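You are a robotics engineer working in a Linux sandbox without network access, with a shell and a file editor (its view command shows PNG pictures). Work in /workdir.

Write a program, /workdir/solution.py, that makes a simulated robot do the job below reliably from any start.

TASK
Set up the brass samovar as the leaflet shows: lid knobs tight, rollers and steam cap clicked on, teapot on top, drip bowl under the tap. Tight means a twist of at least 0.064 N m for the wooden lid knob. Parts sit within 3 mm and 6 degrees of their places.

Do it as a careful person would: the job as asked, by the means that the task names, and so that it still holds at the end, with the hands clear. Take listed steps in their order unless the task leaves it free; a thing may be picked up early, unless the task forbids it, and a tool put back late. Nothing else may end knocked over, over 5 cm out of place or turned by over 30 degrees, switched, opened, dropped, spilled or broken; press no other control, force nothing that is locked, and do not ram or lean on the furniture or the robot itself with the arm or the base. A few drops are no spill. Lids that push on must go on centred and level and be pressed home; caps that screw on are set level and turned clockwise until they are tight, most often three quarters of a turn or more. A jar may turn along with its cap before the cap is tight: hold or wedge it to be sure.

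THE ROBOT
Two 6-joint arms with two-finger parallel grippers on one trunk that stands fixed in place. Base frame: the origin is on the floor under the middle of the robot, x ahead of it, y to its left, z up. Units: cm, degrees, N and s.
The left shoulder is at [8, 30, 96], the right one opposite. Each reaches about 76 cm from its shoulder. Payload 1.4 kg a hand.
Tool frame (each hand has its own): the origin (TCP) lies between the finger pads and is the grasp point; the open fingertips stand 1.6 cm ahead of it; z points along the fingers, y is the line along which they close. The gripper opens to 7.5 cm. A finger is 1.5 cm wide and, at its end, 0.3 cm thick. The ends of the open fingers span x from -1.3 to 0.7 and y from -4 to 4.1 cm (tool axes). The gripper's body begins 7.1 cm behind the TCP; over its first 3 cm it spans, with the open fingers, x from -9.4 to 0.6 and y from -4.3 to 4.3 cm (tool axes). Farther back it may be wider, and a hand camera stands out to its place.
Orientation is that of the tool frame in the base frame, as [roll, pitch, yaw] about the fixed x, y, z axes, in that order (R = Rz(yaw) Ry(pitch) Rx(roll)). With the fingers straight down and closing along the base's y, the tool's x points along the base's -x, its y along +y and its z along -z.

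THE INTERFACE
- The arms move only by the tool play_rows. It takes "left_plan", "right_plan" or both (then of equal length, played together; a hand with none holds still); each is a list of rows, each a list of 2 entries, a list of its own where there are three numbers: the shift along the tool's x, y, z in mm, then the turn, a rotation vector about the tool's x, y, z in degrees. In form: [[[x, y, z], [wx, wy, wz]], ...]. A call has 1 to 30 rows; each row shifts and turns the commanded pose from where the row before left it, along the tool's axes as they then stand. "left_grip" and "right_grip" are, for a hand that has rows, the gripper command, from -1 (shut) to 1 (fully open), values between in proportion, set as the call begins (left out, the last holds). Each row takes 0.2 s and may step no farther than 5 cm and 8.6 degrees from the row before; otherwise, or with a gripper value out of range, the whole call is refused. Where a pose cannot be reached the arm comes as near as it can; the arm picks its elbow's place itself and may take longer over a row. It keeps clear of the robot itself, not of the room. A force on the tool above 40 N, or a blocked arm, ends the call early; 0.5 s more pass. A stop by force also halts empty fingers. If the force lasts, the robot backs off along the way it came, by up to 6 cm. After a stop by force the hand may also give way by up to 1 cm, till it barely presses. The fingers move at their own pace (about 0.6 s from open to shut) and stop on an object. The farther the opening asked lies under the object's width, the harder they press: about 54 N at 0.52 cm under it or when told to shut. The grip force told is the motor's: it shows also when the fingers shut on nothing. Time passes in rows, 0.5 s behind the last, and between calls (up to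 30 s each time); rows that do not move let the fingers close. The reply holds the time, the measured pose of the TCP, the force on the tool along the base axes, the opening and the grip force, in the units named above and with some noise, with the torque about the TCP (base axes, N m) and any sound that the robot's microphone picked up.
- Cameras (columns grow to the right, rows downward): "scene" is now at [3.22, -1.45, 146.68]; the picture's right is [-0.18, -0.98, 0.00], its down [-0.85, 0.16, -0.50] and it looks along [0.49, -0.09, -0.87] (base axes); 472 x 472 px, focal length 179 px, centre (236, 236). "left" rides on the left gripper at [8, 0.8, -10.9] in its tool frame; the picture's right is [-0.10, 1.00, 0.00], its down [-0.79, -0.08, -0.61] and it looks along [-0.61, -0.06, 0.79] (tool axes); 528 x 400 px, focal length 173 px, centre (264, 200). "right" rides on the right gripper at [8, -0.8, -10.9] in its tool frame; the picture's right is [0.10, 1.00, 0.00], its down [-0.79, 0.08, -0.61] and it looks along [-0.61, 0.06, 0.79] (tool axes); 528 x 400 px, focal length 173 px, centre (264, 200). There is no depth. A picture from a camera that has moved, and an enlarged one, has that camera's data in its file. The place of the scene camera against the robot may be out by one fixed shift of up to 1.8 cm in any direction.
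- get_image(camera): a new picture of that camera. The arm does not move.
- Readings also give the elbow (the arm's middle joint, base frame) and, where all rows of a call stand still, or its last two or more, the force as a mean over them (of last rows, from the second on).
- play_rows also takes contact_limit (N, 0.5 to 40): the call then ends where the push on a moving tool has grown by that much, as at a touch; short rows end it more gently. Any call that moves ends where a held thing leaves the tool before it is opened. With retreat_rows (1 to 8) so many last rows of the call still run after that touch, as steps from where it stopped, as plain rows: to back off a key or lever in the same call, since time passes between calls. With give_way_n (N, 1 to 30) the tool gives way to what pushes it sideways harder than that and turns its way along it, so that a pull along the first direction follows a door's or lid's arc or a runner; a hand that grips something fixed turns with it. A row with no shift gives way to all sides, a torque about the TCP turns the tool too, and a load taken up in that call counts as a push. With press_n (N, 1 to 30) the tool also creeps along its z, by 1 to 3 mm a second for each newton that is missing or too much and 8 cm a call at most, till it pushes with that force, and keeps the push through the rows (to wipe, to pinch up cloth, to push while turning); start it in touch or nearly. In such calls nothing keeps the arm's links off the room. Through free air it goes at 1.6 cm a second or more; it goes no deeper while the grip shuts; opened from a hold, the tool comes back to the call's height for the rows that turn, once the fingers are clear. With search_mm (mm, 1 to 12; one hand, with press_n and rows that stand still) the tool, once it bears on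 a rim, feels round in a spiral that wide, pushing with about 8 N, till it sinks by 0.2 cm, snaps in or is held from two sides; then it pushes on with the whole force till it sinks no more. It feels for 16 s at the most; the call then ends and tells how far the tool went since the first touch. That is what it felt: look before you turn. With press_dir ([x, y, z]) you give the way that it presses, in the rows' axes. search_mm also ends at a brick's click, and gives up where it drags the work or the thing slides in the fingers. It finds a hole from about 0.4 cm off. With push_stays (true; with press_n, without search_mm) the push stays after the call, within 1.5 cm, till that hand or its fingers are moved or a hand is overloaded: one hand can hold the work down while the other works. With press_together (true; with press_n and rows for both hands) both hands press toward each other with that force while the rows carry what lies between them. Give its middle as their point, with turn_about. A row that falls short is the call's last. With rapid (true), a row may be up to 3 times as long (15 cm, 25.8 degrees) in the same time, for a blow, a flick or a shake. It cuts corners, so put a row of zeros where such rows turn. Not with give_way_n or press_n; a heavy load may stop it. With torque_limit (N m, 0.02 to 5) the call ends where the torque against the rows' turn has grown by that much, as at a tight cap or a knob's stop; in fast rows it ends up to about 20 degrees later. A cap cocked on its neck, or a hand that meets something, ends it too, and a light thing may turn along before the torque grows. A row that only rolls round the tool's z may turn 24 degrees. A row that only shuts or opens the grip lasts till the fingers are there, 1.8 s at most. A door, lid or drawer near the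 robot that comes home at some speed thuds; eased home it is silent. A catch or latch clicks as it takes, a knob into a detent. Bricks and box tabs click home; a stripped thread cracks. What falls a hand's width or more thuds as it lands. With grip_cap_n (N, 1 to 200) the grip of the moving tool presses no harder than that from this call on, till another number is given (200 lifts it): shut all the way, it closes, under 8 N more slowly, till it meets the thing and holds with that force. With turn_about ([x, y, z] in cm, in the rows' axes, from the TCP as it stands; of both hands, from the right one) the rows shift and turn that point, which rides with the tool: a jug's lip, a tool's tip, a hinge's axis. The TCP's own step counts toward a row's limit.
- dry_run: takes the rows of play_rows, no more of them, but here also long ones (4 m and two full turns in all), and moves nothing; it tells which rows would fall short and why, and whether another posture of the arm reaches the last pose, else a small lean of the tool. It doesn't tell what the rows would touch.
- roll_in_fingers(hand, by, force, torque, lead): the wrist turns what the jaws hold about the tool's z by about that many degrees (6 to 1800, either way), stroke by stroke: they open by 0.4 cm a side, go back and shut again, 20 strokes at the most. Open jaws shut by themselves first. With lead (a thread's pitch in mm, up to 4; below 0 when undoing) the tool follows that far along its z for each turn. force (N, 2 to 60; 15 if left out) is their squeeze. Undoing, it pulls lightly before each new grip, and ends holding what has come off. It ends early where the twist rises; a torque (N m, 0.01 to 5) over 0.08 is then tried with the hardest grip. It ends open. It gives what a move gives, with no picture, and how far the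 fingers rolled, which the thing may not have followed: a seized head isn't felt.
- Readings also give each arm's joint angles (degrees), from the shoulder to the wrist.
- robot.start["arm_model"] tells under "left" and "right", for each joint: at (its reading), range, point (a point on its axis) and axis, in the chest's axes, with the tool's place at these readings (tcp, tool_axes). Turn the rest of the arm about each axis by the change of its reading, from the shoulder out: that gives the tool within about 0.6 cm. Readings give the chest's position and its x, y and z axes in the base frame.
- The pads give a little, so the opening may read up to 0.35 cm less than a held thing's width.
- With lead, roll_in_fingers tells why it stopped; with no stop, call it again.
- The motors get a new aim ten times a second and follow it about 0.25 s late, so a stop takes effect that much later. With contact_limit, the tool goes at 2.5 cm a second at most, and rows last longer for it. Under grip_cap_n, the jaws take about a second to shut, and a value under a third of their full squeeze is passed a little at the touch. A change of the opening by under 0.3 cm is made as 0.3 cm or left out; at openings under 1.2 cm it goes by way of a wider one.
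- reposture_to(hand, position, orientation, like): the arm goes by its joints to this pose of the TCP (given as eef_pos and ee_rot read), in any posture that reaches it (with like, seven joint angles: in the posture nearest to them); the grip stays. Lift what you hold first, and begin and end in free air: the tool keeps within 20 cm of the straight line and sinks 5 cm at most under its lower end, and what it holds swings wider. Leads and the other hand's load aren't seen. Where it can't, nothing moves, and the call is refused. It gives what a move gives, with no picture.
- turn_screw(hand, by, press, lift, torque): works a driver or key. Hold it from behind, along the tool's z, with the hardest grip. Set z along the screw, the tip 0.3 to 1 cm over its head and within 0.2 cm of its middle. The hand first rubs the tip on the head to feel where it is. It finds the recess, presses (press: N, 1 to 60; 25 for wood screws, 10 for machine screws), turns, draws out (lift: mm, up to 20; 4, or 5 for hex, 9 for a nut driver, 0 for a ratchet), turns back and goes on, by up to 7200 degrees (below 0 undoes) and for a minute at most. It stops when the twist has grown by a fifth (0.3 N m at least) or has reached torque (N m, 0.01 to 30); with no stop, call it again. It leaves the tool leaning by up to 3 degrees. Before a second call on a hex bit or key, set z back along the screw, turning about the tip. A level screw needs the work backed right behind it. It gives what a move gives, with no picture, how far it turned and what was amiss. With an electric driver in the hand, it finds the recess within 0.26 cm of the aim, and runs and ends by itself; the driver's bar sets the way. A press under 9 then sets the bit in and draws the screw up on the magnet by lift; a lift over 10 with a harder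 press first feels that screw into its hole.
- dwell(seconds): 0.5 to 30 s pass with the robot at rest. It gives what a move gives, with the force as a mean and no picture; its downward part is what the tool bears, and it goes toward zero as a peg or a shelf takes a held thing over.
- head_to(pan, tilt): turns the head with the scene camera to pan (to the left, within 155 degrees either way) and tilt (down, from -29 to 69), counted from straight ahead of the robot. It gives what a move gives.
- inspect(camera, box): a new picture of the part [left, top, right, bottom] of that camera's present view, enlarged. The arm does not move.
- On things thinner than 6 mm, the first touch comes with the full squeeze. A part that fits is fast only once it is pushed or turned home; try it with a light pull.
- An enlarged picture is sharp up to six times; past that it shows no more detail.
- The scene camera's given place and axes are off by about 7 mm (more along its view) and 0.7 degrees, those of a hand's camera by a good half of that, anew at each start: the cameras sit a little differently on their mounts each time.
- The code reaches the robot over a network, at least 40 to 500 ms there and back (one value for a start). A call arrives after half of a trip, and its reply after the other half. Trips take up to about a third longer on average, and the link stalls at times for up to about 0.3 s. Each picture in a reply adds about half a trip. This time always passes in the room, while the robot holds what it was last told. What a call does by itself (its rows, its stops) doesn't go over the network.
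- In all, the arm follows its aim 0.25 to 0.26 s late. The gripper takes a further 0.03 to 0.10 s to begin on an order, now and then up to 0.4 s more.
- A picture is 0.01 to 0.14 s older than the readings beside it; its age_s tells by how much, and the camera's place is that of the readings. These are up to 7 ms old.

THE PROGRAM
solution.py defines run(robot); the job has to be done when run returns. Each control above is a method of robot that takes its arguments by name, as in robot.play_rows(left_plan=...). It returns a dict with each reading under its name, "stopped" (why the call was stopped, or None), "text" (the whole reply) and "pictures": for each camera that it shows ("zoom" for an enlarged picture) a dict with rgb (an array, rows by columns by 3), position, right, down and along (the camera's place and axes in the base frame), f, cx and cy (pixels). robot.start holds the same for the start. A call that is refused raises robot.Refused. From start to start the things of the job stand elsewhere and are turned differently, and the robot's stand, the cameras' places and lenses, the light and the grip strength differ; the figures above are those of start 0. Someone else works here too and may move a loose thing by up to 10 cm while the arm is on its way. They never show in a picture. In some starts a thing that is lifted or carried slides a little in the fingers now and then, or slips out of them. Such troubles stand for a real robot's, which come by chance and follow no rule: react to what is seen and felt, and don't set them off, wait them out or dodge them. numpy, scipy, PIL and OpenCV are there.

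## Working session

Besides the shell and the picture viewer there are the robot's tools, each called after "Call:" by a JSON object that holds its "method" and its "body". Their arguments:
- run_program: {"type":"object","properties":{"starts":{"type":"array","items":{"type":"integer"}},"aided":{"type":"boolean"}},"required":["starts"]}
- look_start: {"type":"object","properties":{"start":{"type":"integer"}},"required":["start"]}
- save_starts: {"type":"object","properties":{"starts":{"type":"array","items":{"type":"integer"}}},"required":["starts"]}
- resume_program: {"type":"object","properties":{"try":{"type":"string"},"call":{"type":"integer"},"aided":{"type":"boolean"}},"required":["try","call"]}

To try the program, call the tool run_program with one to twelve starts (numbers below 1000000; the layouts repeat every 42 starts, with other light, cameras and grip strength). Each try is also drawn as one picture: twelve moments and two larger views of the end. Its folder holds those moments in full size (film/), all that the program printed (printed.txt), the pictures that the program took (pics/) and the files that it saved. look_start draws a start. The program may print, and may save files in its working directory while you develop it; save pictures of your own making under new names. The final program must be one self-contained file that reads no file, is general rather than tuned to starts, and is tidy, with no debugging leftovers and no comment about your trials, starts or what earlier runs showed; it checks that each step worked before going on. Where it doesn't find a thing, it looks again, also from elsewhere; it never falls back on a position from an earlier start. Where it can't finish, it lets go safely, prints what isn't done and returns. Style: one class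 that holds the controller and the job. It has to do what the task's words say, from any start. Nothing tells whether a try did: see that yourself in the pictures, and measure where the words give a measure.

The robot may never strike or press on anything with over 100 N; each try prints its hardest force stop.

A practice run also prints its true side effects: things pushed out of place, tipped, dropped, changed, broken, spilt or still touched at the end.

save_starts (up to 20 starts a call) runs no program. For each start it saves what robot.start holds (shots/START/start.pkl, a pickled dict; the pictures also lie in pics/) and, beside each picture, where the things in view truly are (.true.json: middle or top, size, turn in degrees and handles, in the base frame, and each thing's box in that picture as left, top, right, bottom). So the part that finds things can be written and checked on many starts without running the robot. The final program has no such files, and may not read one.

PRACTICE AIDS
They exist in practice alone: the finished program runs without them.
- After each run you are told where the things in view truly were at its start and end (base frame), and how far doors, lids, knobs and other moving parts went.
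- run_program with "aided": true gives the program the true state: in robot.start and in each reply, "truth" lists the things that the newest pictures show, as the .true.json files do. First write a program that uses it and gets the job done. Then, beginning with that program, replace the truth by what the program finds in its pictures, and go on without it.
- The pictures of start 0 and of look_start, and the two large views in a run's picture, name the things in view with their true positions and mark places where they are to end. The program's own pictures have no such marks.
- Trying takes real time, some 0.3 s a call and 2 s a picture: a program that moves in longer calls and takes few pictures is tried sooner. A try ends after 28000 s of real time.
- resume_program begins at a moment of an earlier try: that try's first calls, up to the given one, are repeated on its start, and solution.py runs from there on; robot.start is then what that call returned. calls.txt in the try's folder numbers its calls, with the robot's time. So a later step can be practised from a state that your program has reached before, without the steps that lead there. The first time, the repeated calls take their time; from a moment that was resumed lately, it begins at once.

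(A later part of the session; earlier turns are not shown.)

```bash
cd /workdir; ls; cat src/a_geom.py; cat src/b_shape.py
```

```text
__pycache__
ba.py
cal.py
dv.py
kin0.py
lay.py
lib.py
m0.py
m1.py
m2.py
m3.py
m4.py
m5.py
mont.py
pics
pm.py
runs
shapes0.py
shots
solution.py
src
start0
tmp
views.py
"""Sets up a brass samovar as its leaflet shows, with two arms and three cameras.

Every part has a shape model whose edges are fitted to the pictures. That gives the true pose of
the parts and of the hands, which the arms' own readings miss by millimetres and degrees.
Units are cm, degrees and N; poses are 4x4 matrices in the base frame unless told otherwise.
"""
import itertools

import cv2
import numpy as np
from scipy.spatial import ConvexHull
from scipy.spatial.transform import Rotation

X, Y, Z = np.eye(3)
inv, norm = np.linalg.inv, np.linalg.norm


# ---------------------------------------------------------------- geometry

def unit(v):
    v = np.asarray(v, float)
    return v / (norm(v, axis=-1, keepdims=True) + 1e-12)


def turn(vector):
    """Rotation matrix of a rotation vector in degrees."""
    return cv2.Rodrigues(np.radians(np.asarray(vector, float)))[0]


def rotvec(R):
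    return np.degrees(Rotation.from_matrix(R[:3, :3]).as_rotvec())


def pose(position=(0, 0, 0), R=None):
    T = np.eye(4)
    T[:3, 3] = position
    if R is not None:
        T[:3, :3] = R
    return T


def upright(position, yaw=0):
    return pose(position, turn(Z * yaw))


def shifted(T, shift):
    return pose(T[:3, 3] + shift, T[:3, :3])


def turned(T, vector, pivot):
    R = turn(vector)
    return pose(pivot + R @ (T[:3, 3] - pivot), R @ T[:3, :3])


def apply(T, points):
    return np.asarray(points, float) @ T[:3, :3].T + T[:3, 3]


def heading(v):
    return np.degrees(np.arctan2(v[1], v[0]))


def wrap(angle, period=360):
    return (angle + period / 2) % period - period / 2


def angle_between(a, b):
    return np.degrees(np.arctan2(norm(np.cross(a, b)), np.dot(a, b)))


def swing(a, b):
    """The smallest rotation vector that takes direction a to b."""
    return unit(np.cross(a, b)) * angle_between(a, b)


def across(axis):
    """Two unit vectors square to the axis and to each other."""
    a = unit(np.cross(axis, X if abs(axis[0]) < 0.8 else Y))
    return a, np.cross(axis, a)


def twist(T):
    return np.r_[T[:3, 3], rotvec(T)]


def untwist(v):
    return pose(v[:3], turn(v[3:]))


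def adjoint(T):
    """Takes a small twist in the axes of T to the parent's axes."""
    R, A = T[:3, :3], np.zeros((6, 6))
    A[:3, :3] = A[3:, 3:] = R
    A[:3, 3:] = np.radians(np.cross(T[:3, 3], R.T).T)
    return A


# ---------------------------------------------------------------- shapes

class Shape:
    """A solid made of turned pieces and convex blocks; it tells where its edges show."""

    def __init__(self, spacing, colour=None):
        self.spacing, self.colour = spacing, colour
        self.cones, self.blocks = np.zeros((0, 9)), []
        self.creases, self.sides = np.zeros((0, 14)), np.zeros((0, 16))
        self.hull_points = np.zeros((0, 3))

    def _count(self, length):
        return int(np.ceil(length / self.spacing))

    def lathe(self, profile, at=(0, 0, 0), axis=Z, rims=True):
        """A turned piece. The profile of (radius, height) runs up the outside, then inward."""
        profile, at, axis = np.array(profile, float), np.array(at, float), unit(axis)
        steps = np.diff(profile, axis=0)
        normals = unit(steps[:, ::-1] * [1, -1])
        e1, e2 = across(axis)
        for (r, h), step, n in zip(profile, steps, normals):
            rise = step[1] if abs(step[1]) > 1e-3 else 1e-3
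            self.cones = np.vstack([self.cones, np.r_[at + h * axis, axis, rise, r, step[0] / rise]])
            if n[0] > 0.05:
                count = self._count(norm(step))
                rows = [np.r_[at + (h + k * step[1]) * axis, axis, r + k * step[0], n, step, side, 0, 0, 0, 0]
                        for k in (np.arange(count) + 0.5) / count for side in (-1, 1)]
                self.sides = np.vstack([self.sides, rows])
        for (r, h), n1, n2 in zip(profile[1:], normals, normals[1:]):
            if not rims or n1[0] * n2[1] - n1[1] * n2[0] <= 0:
                continue
            angles = np.linspace(0, 2 * np.pi, max(12, self._count(2 * np.pi * r)), endpoint=False)
            out = np.outer(np.cos(angles), e1) + np.outer(np.sin(angles), e2)
            rows = np.c_[at + h * axis + r * out, np.cross(axis, out), n1[0] * out + n1[1] * axis,
                         n2[0] * out + n2[1] * axis, np.full(len(out), n1 @ n2 < 0.72), np.zeros(len(out))]
            self.creases = np.vstack([self.creases, rows])
        ring = np.array([np.cos(a) * e1 + np.sin(a) * e2 for a in np.arange(8) * np.pi / 4])
        self.hull_points = np.vstack([self.hull_points] + [at + h * axis + r * ring for r, h in profile])
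        return self

    def tube(self, points, radii):
        points = np.array(points, float)
        radii = np.broadcast_to(radii, len(points))
        for a, b, ra, rb in zip(points, points[1:], radii, radii[1:]):
            self.lathe([(ra, 0), (rb, norm(b - a))], a, b - a, rims=False)
        return self

    def block(self, points, edges=True):
        """The convex hull of the points."""
        points = np.array(points, float)
        hull = ConvexHull(points)
        self.blocks.append(np.unique(hull.equations.round(5), axis=0))
        self.hull_points = np.vstack([self.hull_points, points])
        pairs = [(i, j) for i, near in enumerate(hull.neighbors) for j in near if j > i]
        for i, j in pairs if edges else []:
            n1, n2 = hull.equations[[i, j], :3]
            a, b = points[np.intersect1d(hull.simplices[i], hull.simplices[j])]
            count = self._count(norm(b - a))
            if n1 @ n2 < 0.999:
                rows = [np.r_[a + k * (b - a), unit(b - a), n1, n2, n1 @ n2 < 0.72, 0]
                        for k in (np.arange(count) + 0.5) / count]
                self.creases = np.vstack([self.creases, rows])
        return self

    def box(self, xs, ys, zs, edges=True):
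        return self.block(list(itertools.product(xs, ys, zs)), edges)

    def edges(self, eye):
        """Points, tangents and outward normals of the edges that face the eye, and which are outlines."""
        c, s = self.creases, self.sides
        facing = [((eye - c[:, :3]) * c[:, k:k + 3]).sum(1) > 0 for k in (6, 9)]
        outline = facing[0] != facing[1]
        shown = outline | (facing[0] & (c[:, 12] > 0))
        axis, to_eye = s[:, 3:6], eye - s[:, :3]
        height = (to_eye * axis).sum(1)
        level = to_eye - height[:, None] * axis
        cos = (s[:, 7] * s[:, 6] - s[:, 8] * height) / (s[:, 7] * norm(level, axis=1) + 1e-9)
        sin = np.sqrt(np.clip(1 - cos ** 2, 0, 1)) * s[:, 11]
        out = cos[:, None] * unit(level) + sin[:, None] * np.cross(axis, unit(level))
        keep = np.r_[shown, np.abs(cos) < 0.98]
        self.last = keep
        self.every = np.vstack([c[:, :3], s[:, :3] + s[:, 6:7] * out])
        return (self.every[keep],
                np.vstack([c[:, 3:6], unit(s[:, 9:10] * out + s[:, 10:11] * axis)])[keep],
                np.vstack([unit(c[:, 6:9] + c[:, 9:12]), s[:, 7:8] * out + s[:, 8:9] * axis])[keep],
                np.r_[outline, np.ones(len(s), bool)][keep])

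    def hides(self, eye, points):
        """Which of the points the solid hides from the eye."""
        hidden = np.zeros(len(points), bool)
        middle = (self.hull_points.min(0) + self.hull_points.max(0)) / 2
        reach = norm(self.hull_points - middle, axis=1).max() * 1.09
        rays = points - eye
        along = np.clip(rays @ (middle - eye) / (rays ** 2).sum(1), 0, 1)
        near = norm(eye + along[:, None] * rays - middle, axis=1) < reach
        rays, hit = rays[near], np.zeros(near.sum(), bool)
        if not len(rays):
            return hidden
        with np.errstate(divide='ignore', invalid='ignore'):
            if len(self.cones):
                offset, axis = eye - self.cones[:, :3], self.cones[:, 3:6]
                rise, radius, slope = self.cones[:, 6:].T
                h0, dh = (offset * axis).sum(1), rays @ axis.T
                r0, dr = radius + slope * h0, slope * dh
                a = (rays ** 2).sum(1)[:, None] - dh ** 2 - dr ** 2
                b = rays @ offset.T - h0 * dh - r0 * dr
                root = np.sqrt(b * b - a * ((offset ** 2).sum(1) - h0 ** 2 - r0 ** 2))
                for t in ((-b - root) / a, (-b + root) / a):
                    k = (h0 + t * dh) / rise
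                    hit |= ((t > 0) & (t < 1) & (k >= 0) & (k <= 1)).any(1)
            for planes in self.blocks:
                rate = rays @ planes[:, :3].T + 1e-12
                t = -(planes[:, :3] @ eye + planes[:, 3]) / rate
                hit |= np.where(rate < 0, t, 0).max(1).clip(0) < np.where(rate > 0, t, 1).min(1).clip(None, 1)
        hidden[near] = hit
        return hidden
```

```bash
cd /workdir; cat src/d_fit.py; cat lib.py; cat dv.py
```

```text
# ---------------------------------------------------------------- fitting shapes to pictures

class Frame:
    """A pose that a fit may adjust: of a thing, a hand or a camera, carried by its parent."""

    def __init__(self, T, shape=None, parent=None):
        self.T, self.shape, self.parent = T.copy(), shape, parent

    @property
    def world(self):
        return self.T if self.parent is None else self.parent.world @ self.T

    def carried_by(self, frame):
        return frame is self or (self.parent is not None and self.parent.carried_by(frame))


class Picture:
    """One picture, the frame of its camera, and the things whose edges or bulk show in it."""

    def __init__(self, data, camera, things=(), screens=()):
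        self.rgb, self.f = data['rgb'], data['f']
        self.centre = np.array([data['cx'], data['cy']]) - 0.5
        self.size = np.array(self.rgb.shape[1::-1])
        self.camera, self.things, self.screens = camera, list(things), list(screens)
        smooth = cv2.GaussianBlur(self.rgb.astype(np.float32), (0, 0), 0.9)
        gx, gy = (cv2.Sobel(smooth, cv2.CV_32F, *d, scale=1 / 8) for d in ((1, 0), (0, 1)))
        self.tensor = np.dstack([(gx * gx).sum(2), (gx * gy).sum(2), (gy * gy).sum(2)])
        self.grain = 3 + 2 * np.sqrt(np.median((self.tensor[..., 0] + self.tensor[..., 2])[::4, ::4]))
        self.smooth, self.maps = smooth, {}

    def project(self, points):
        local = apply(inv(self.camera.world), points)
        return local[..., :2] / np.maximum(local[..., 2:], 1e-3) * self.f + self.centre, local[..., 2]

    def ray(self, pixel):
        return self.camera.world[:3, :3] @ unit(np.r_[(np.asarray(pixel) - self.centre) / self.f, 1])

    def holds(self, pixels, border=2):
        return ((pixels > border) & (pixels < self.size - 1 - border)).all(-1)

    def hidden(self, points, but=None):
        hidden, eye = np.zeros(len(points), bool), self.camera.world[:3, 3]
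        for thing in dict.fromkeys(self.things + self.screens):
            if thing is not but and len(points):
                local = inv(thing.world)
                hidden |= thing.shape.hides(apply(local, eye), apply(local, points))
        return hidden

    def edges(self, thing):
        """The thing's visible edge points: place, pixel, outward pixel normal, depth, outline or not."""
        T, eye = thing.world, self.camera.world[:3, 3]
        points, tangents, normals, outline = thing.shape.edges(apply(inv(T), eye))
        points, tangents, normals = apply(T, points), tangents @ T[:3, :3].T, normals @ T[:3, :3].T
        pixels, depth = self.project(points)
        along = self.project(points + 0.01 * tangents)[0] - pixels
        keep = self.holds(pixels) & (depth > 2) & (norm(along, axis=1) * depth > 0.002 * self.f)
        index = np.flatnonzero(keep)
        index = index[~self.hidden(points[index] + 0.03 * normals[index])]
        # One point for every few pixels is enough.
        index = index[np.unique((pixels[index] // 3) @ [1, 1000], return_index=True)[1]]
        self.last = np.flatnonzero(thing.shape.last)[index]
        side = unit(along[index, ::-1] * [1, -1])
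        outward = self.project(points[index] + 0.01 * normals[index])[0] - pixels[index]
        side *= np.where((side * outward).sum(1) < 0, -1, 1)[:, None]
        return points[index], pixels[index], side, depth[index], outline[index]

    def _strength(self, tensor, normals):
        xx, xy, yy = np.moveaxis(tensor, -1, 0)
        nx, ny = normals[..., 0], normals[..., 1]
        square = np.maximum(xx * nx * nx + 2 * xy * nx * ny + yy * ny * ny, 0)
        return np.maximum(np.sqrt(square) - 1.5 * np.sqrt(np.maximum(xx + yy - square, 0)), 0)

    def peaks(self, pixels, normals, span):
        """Edge peaks along each normal: their offsets in pixels and their weights from 0 to 1."""
        steps = np.arange(-span - 1, span + 2)
        grid = (pixels[:, None] + steps[:, None] * normals[:, None]).astype(np.float32)
        g = self._strength(cv2.remap(self.tensor, grid, None, cv2.INTER_LINEAR), normals[:, None])
        left, mid, right = g[:, :-2], g[:, 1:-1], g[:, 2:]
        offsets = steps[1:-1] + np.clip(0.5 * (right - left) / (2 * mid - left - right + 1e-6), -0.5, 0.5)
        return offsets, np.where((mid >= left) & (mid > right), mid ** 2 / (mid ** 2 + self.grain ** 2), 0)

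    def edge_maps(self, slack):
        """Edge weight in each of 12 directions, spread by the slack in pixels."""
        slack = int(round(slack))
        if slack not in self.maps:
            maps = []
            for angle in np.arange(12) * np.pi / 12:
                g = self._strength(self.tensor, np.array([np.cos(angle), np.sin(angle)], np.float32))
                g = g * g / (g * g + (1.5 * self.grain) ** 2)
                if slack:
                    g = cv2.dilate(g, cv2.getStructuringElement(cv2.MORPH_ELLIPSE, (2 * slack + 1,) * 2))
                    g = cv2.GaussianBlur(g, (0, 0), 0.6 * slack)
                maps.append(g - 0.6 * cv2.blur(g, (8 * slack + 15,) * 2))
            self.maps[slack] = np.array(maps, np.float32)
        return self.maps[slack]

    def support(self, thing, within=1.5):
        """How well the picture bears out the thing's edges, from 0 to 1, and how many were tried."""
        _, pixels, normals, depth, outline = self.edges(thing)
        if not len(pixels):
            return 0.0, 0
        within = np.maximum(within, 0.03 * self.f / depth)[:, None]
        offsets, weights = self.peaks(pixels, normals, int(within.max()) + 2)
        best = (weights * np.exp(-0.5 * (offsets / within) ** 2)).max(1)
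        return float(np.average(best, weights=np.where(outline, 1, 0.4))), len(pixels)


def information(sigmas):
    sigmas = np.asarray(sigmas, float)
    return inv(sigmas) if sigmas.ndim == 2 else np.diag(1 / np.maximum(sigmas, 1e-3) ** 2)


def fit(pictures, free, slacks=(0.3, 0.12, 0.05), priors=None):
    """Adjusts the free frames till the things' edges lie on those in the pictures.

    free maps each frame to its doubt: six standard deviations along and about its own axes, or a
    covariance. Each slack, in cm, is how far from the model a round looks for edges.
    Returns the covariance of each free frame.
    """
    frames = list(free)
    priors = {f: (priors or {}).get(f, f.T).copy() for f in frames}
    prior = np.zeros((6 * len(frames),) * 2)
    for i, frame in enumerate(frames):
        prior[6 * i:6 * i + 6, 6 * i:6 * i + 6] = information(free[frame])
    normal = prior
    for slack in slacks:
        terms, adjoints = [], [adjoint(f.world) for f in frames]
        for picture in pictures:
            for thing in picture.things:
                signs = [thing.carried_by(f) - picture.camera.carried_by(f) for f in frames]
                points, pixels, normals, depth, outline = picture.edges(thing) if any(signs) else [[]] * 5
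                if len(points) < 4:
                    continue
                slope = np.c_[normals, -(normals * (pixels - picture.centre)).sum(1) / picture.f]
                slope = (slope * (picture.f / depth)[:, None]) @ picture.camera.world[:3, :3].T
                rows = np.c_[slope, np.radians(np.cross(points, slope))]
                width = np.clip(slack * picture.f / depth, 0.9, 20)
                noise = np.hypot(0.5, 0.02 * picture.f / depth) * np.sqrt(np.maximum(len(points) / 40, 1))
                terms.append((np.hstack([s * rows @ A for s, A in zip(signs, adjoints)]), width,
                              np.where(outline, 1, 0.5) / noise ** 2,
                              *picture.peaks(pixels, normals, int(2.5 * width.max()) + 1)))
        drift = np.concatenate([twist(inv(priors[f]) @ f.T) for f in frames])
        step = np.zeros(len(prior))
        for narrowing in (1, 1, 1, 0.8, 0.65, 0.5, 0.5):
            normal, pull = prior.copy(), -prior @ drift
            for J, width, trust, offsets, weights in terms:
                width = np.maximum(width * narrowing, 0.8)
                likely = weights * np.exp(-0.5 * ((offsets - (J @ step)[:, None]) / width[:, None]) ** 2)
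                total = likely.sum(1)
                target = (likely ** 2 * offsets).sum(1) / ((likely ** 2).sum(1) + 1e-30)
                w = trust * total / (total + 0.25)
                normal += J.T @ (J * w[:, None])
                pull += J.T @ (w * target)
            step = np.linalg.solve(normal, pull)
        for i, frame in enumerate(frames):
            frame.T = frame.T @ untwist(step[6 * i:6 * i + 6])
    covariance = inv(normal)
    return {f: covariance[6 * i:6 * i + 6, 6 * i:6 * i + 6] for i, f in enumerate(frames)}


def sweep(pictures, frame, moves, slack):
    """Scores each of many small moves (4x4, base frame) of a frame by the edges in the pictures."""
    scores, total = np.zeros(len(moves)), 1e-9
    for picture in pictures:
        for thing in picture.things:
            sign = thing.carried_by(frame) - picture.camera.carried_by(frame)
            points, _, normals, depth, outline = picture.edges(thing) if sign else [[]] * 5
            if len(points) < 4:
                continue
            pick = np.unique(np.linspace(0, len(points) - 1, 150).astype(int))
            weights = np.where(outline[pick], 1, 0.5) * (len(points) / len(pick)) ** 0.5
            maps = picture.edge_maps(np.clip(slack * picture.f / np.median(depth), 0, 10))
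            bins = np.round(np.arctan2(normals[pick, 1], normals[pick, 0]) * 12 / np.pi).astype(int) % 12
            M = (inv(picture.camera.world) @ (moves if sign > 0 else inv(moves))).astype(np.float32)
            local = M[:, :3, :3] @ points[pick].T.astype(np.float32) + M[:, :3, 3:]
            scale = picture.f / np.maximum(local[:, 2], 0.5)
            u, v = ((local[:, k] * scale + picture.centre[k] + 0.5).astype(int) for k in (0, 1))
            inside = (u >= 0) & (v >= 0) & (u < picture.size[0]) & (v < picture.size[1])
            scores += (maps[bins, v * inside, u * inside] * inside) @ weights
            total += weights.sum()
    return scores / total


def grid_moves(T, extents, steps):
    """Moves (base frame) that shift and turn a pose through a grid in its own axes."""
    axes = [np.arange(-int(e / s + 1e-6), int(e / s + 1e-6) + 1) * s for e, s in zip(extents, steps)]
    grid = np.stack(np.meshgrid(*axes, indexing='ij'), -1).reshape(-1, 6)
    moves = np.tile(np.eye(4), (len(grid), 1, 1))
    moves[:, :3, :3] = Rotation.from_rotvec(np.radians(grid[:, 3:])).as_matrix()
    moves[:, :3, 3] = grid[:, :3]
    return T @ moves @ inv(T)


def snap(pictures, frame, moves, slack):
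    """Makes the best of the moves."""
    scores = sweep(pictures, frame, moves, slack)
    world = frame.world
    frame.T = frame.T @ inv(world) @ moves[scores.argmax()] @ world
    return scores.max()

import numpy as np, pickle, cv2
from scipy.spatial.transform import Rotation as Rot
np.set_printoptions(precision=2,suppress=True,linewidth=160)
def unit(v):
    v=np.asarray(v,float); return v/np.linalg.norm(v)
def rot(axis,deg): return Rot.from_rotvec(unit(axis)*np.radians(deg)).as_matrix()
def rv(R): return np.degrees(Rot.from_matrix(R).as_rotvec())
def vr(v): return Rot.from_rotvec(np.radians(v)).as_matrix()
X,Y,Z=np.eye(3)
def pose(p=(0,0,0),R=None):
    T=np.eye(4);T[:3,3]=p
    if R is not None:T[:3,:3]=R
    return T
inv=np.linalg.inv
DOWN=np.diag([-1.,1,-1])
def hand_rot(az,tilt,spin=0):
    return rot(Z,az)@rot(Y,-tilt)@DOWN@rot(Z,spin)
R0=np.array([[0,0,1.],[0,1,0],[-1,0,0]])
SG={'left':1,'right':-1}
LO=np.array([-148,-88,2,-88,2,-118.]);HI=np.array([173,118,175,88,178,118.])
def fk(h,q,links=False):
    s=SG[h]
    T=pose((6,30*s,96),rot(Z,-s*q[0]));L=[T]
    T=T@pose((2,0,0),rot(Y,q[1]));L.append(T)
    T=T@pose((0,0,26.4),rot(Y,q[2]-90));L.append(T)
    T=T@pose((24.5,0,6),rot(Y,q[3]));L.append(T)
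    T=T@pose((7.4,0,0),rot(Z,s*(q[4]-90)));L.append(T)
    T=T@pose((0,0,0),rot(X,-s*q[5]));L.append(T)
    T=T@pose((16.63,0,-4.4),R0)
    return (T,L) if links else T
def ik(h,T):
    s=SG[h];R=T[:3,:3]
    W=T[:3,3]-R@[4.4,0,16.63]-[6,30*s,96]
    a=np.degrees(np.arctan2(W[1],W[0]))
    M=rot(Z,-a)@R@R0.T
    p=np.degrees(np.arctan2(-M[2,0],M[0,0]));y=np.degrees(np.arcsin(np.clip(M[1,0],-1,1)))
    r=np.degrees(np.arctan2(-M[1,2],M[1,1]))
    u=np.hypot(W[0],W[1])-2-7.4*np.cos(np.radians(p));v=W[2]+7.4*np.sin(np.radians(p))
    l1,l2=26.4,np.hypot(24.5,6);d=np.hypot(u,v)
    c=(l1*l1+d*d-l2*l2)/(2*l1*d)
    if abs(c)>1:return None
    q2=90-np.degrees(np.arctan2(v,u)+np.arccos(c))
    fu,fv=u-l1*np.sin(np.radians(q2)),v-l1*np.cos(np.radians(q2))
    fp=np.degrees(np.arctan2(6,24.5)-np.arctan2(fv,fu))
    return np.array([-s*a,q2,fp-q2+90,p-fp,90+s*y,-s*r])
def margin(h,T):
    q=ik(h,T)
    if q is None:return -99
    return min((q-LO).min(),(HI-q).min(),q[2]-14)
class Dev:
    def __init__(s,robot):
        s.robot=robot;s.r=robot.start;s.n=0;s.log=[]
        s.cmd={h:s.tool(h) for h in SG}
    def tool(s,h): return pose(s.r[h+'_eef_pos'],Rot.from_euler('xyz',s.r[h+'_ee_rot'],degrees=True).as_matrix())
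    def q(s,h): return np.delete(s.r[h+'_joint angles'],2)
    def play(s,h,poses,**kw):
        rows=[];c=s.cmd[h]
        for T in poses:
            D=inv(c)@T;rows.append([(D[:3,3]*10).tolist(),rv(D[:3,:3]).tolist()]);c=T
        if 'grip' in kw: kw[h+'_grip']=kw.pop('grip')
        for i in range(0,len(rows),30):
            s.r=s.robot.play_rows(**{h+'_plan':rows[i:i+30]},**kw)
            if s.r['stopped']:
                print('STOP',s.r['stopped']);s.cmd[h]=s.tool(h);return s.r
        s.cmd[h]=c
        return s.r
    def line(s,A,B,step=2.5,turn=6):
        w=rv(A[:3,:3].T@B[:3,:3]);d=B[:3,3]-A[:3,3]
        n=max(1,int(np.ceil(1.5*max(np.linalg.norm(d)/step,np.linalg.norm(w)/turn))))
        t=np.arange(1,n+1)/n;t=t*t*(3-2*t)
        return [pose(A[:3,3]+d*k,A[:3,:3]@vr(w*k)) for k in t]
    def go(s,h,T,**kw):
        P=s.line(s.cmd[h],T)
        m=min(margin(h,p) for p in P)
        if m<0: print('UNREACHABLE',h,T[:3,3],m);return None
        return s.play(h,P,**kw)
    def goj(s,h,T,**kw):
        a,b=ik(h,s.cmd[h]),ik(h,T)
        if b is None or margin(h,T)<0: print('UNREACHABLE',h,T[:3,3]);return None
        n=int(np.abs(a-b).max()/2.5)+3;t=np.arange(1,n+1)/n;t=t*t*(3-2*t)
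        return s.play(h,[fk(h,a+(b-a)*k) for k in t],**kw)
    def settle(s,h,T,n=2):
        for _ in range(n):
            M=s.tool(h);C=s.cmd[h]
            s.play(h,s.line(C,pose(C[:3,3]+T[:3,3]-M[:3,3],T[:3,:3]@M[:3,:3].T@C[:3,:3])))
    def keep(s,p,cam,tag):
        p=dict(p);p['cam']=cam;p['tag']=tag;p['read']={k:v for k,v in s.r.items() if k not in('pictures','text','arm_model')}
        p['cmd']=dict(s.cmd)
        pickle.dump(p,open(f'{s.n:03d}_{tag}.pkl','wb'));s.n+=1
        return p
    def pic(s,cam,tag=''):
        return s.keep(s.robot.get_image(camera=cam)['pictures'][cam],cam,tag)
    def zoom(s,full,pt,size,tag=''):
        d=np.asarray(pt)-full['position'];z=d@full['along']
        u=full['cx']+full['f']*(d@full['right'])/z;v=full['cy']+full['f']*(d@full['down'])/z
        H,W=full['rgb'].shape[:2];hh=min(H/2,max(size/2*full['f']/z,H/12));hw=hh*W/H
        u=np.clip(u,hw,W-hw);v=np.clip(v,hh,H-hh)
        r=s.robot.inspect(camera=full['cam'],box=[int(u-hw),int(v-hh),int(u+hw),int(v+hh)])
        return s.keep(r['pictures']['zoom'],full['cam'],tag)
def cam_in_tool(h):
    s=SG[h];r=unit([-.098*s,.995,0]);a=unit([-.61,-.06*s,.79]);a=unit(a-r*(a@r))
    return pose((8.02,.81*s,-10.92),np.c_[r,np.cross(a,r),a])
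def view_pose(h,campos,target,ang,spin=0):
    d=np.asarray(target,float)-campos
    az=np.degrees(np.arctan2(d[1],d[0]));t=np.degrees(np.arctan2(np.hypot(d[0],d[1]),-d[2]))-37.6+ang
    R=hand_rot(az,t,spin)
    return pose(campos-R@cam_in_tool(h)[:3,3],R)
"""dev helpers on top of src/*"""
import glob,pickle,os,sys,time
def _load(files):
    for f in files: exec(compile(open(f).read(),f,'exec'),globals())
_load(sorted(glob.glob('/workdir/src/[a-d]*.py')))
np.set_printoptions(precision=2,suppress=True,linewidth=170)
from PIL import Image,ImageDraw
def campose(p):
    U,_,Vt=np.linalg.svd(np.c_[p['right'],p['down'],p['along']]);return pose(p['position'],U@Vt)
def overlay(pic,scale=1.5,label='',flip=False,things=None):
    im=cv2.resize(pic.rgb,None,fx=scale,fy=scale,interpolation=cv2.INTER_CUBIC)
    for t in (things or pic.things):
        _,px,n,_,o=pic.edges(t)
        for p,k in zip(px,o):
            cv2.circle(im,tuple(np.round(((p+.5)*scale-.5)*16).astype(int)),14,(0,255,0) if k else (255,0,255),-1,cv2.LINE_AA,4)
    if flip: im=np.ascontiguousarray(im[::-1,::-1])
    cv2.putText(im,label,(3,14),0,.45,(255,255,0),1,cv2.LINE_AA)
    return im
def sheet(ims,cols,out='/workdir/tmp/a.png'):
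    w=max(i.shape[1] for i in ims);h=max(i.shape[0] for i in ims);cols=min(cols,len(ims))
    M=np.zeros((h*((len(ims)+cols-1)//cols),w*cols,3),np.uint8)
    for k,i in enumerate(ims): M[(k//cols)*h:(k//cols)*h+i.shape[0],(k%cols)*w:(k%cols)*w+i.shape[1]]=i
    Image.fromarray(M).save(out)
def ortho(pic,origin,eu,ev,ur,vr,px=700,step=1.0,label=''):
    """picture resampled on the plane origin+u*eu+v*ev with a grid"""
    s=px/max(ur[1]-ur[0],vr[1]-vr[0]);u=np.arange(ur[0],ur[1],1/s);v=np.arange(vr[1],vr[0],-1/s)
    P=np.asarray(origin)+u[None,:,None]*np.asarray(eu)+v[:,None,None]*np.asarray(ev)
    im=cv2.remap(pic.rgb,pic.project(P)[0].astype(np.float32),None,cv2.INTER_CUBIC);g=im.copy()
    for a in np.arange(np.ceil(ur[0]/step),ur[1]/step)*step:
        x=int(round((a-ur[0])*s));cv2.line(g,(x,0),(x,im.shape[0]),(0,255,255));cv2.putText(im,f'{a:g}',(x+1,im.shape[0]-3),0,.35,(0,255,0));cv2.putText(g,f'{a:g}',(x+1,im.shape[0]-3),0,.35,(0,255,0))
    for a in np.arange(np.ceil(vr[0]/step),vr[1]/step)*step:
        y=int(round((vr[1]-a)*s));cv2.line(g,(0,y),(im.shape[1],y),(0,255,255));cv2.putText(im,f'{a:g}',(1,y-1),0,.35,(0,255,0));cv2.putText(g,f'{a:g}',(1,y-1),0,.35,(0,255,0))
    im=cv2.addWeighted(im,.7,g,.3,0);cv2.putText(im,label,(30,14),0,.45,(255,255,0),1,cv2.LINE_AA)
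    return im
```

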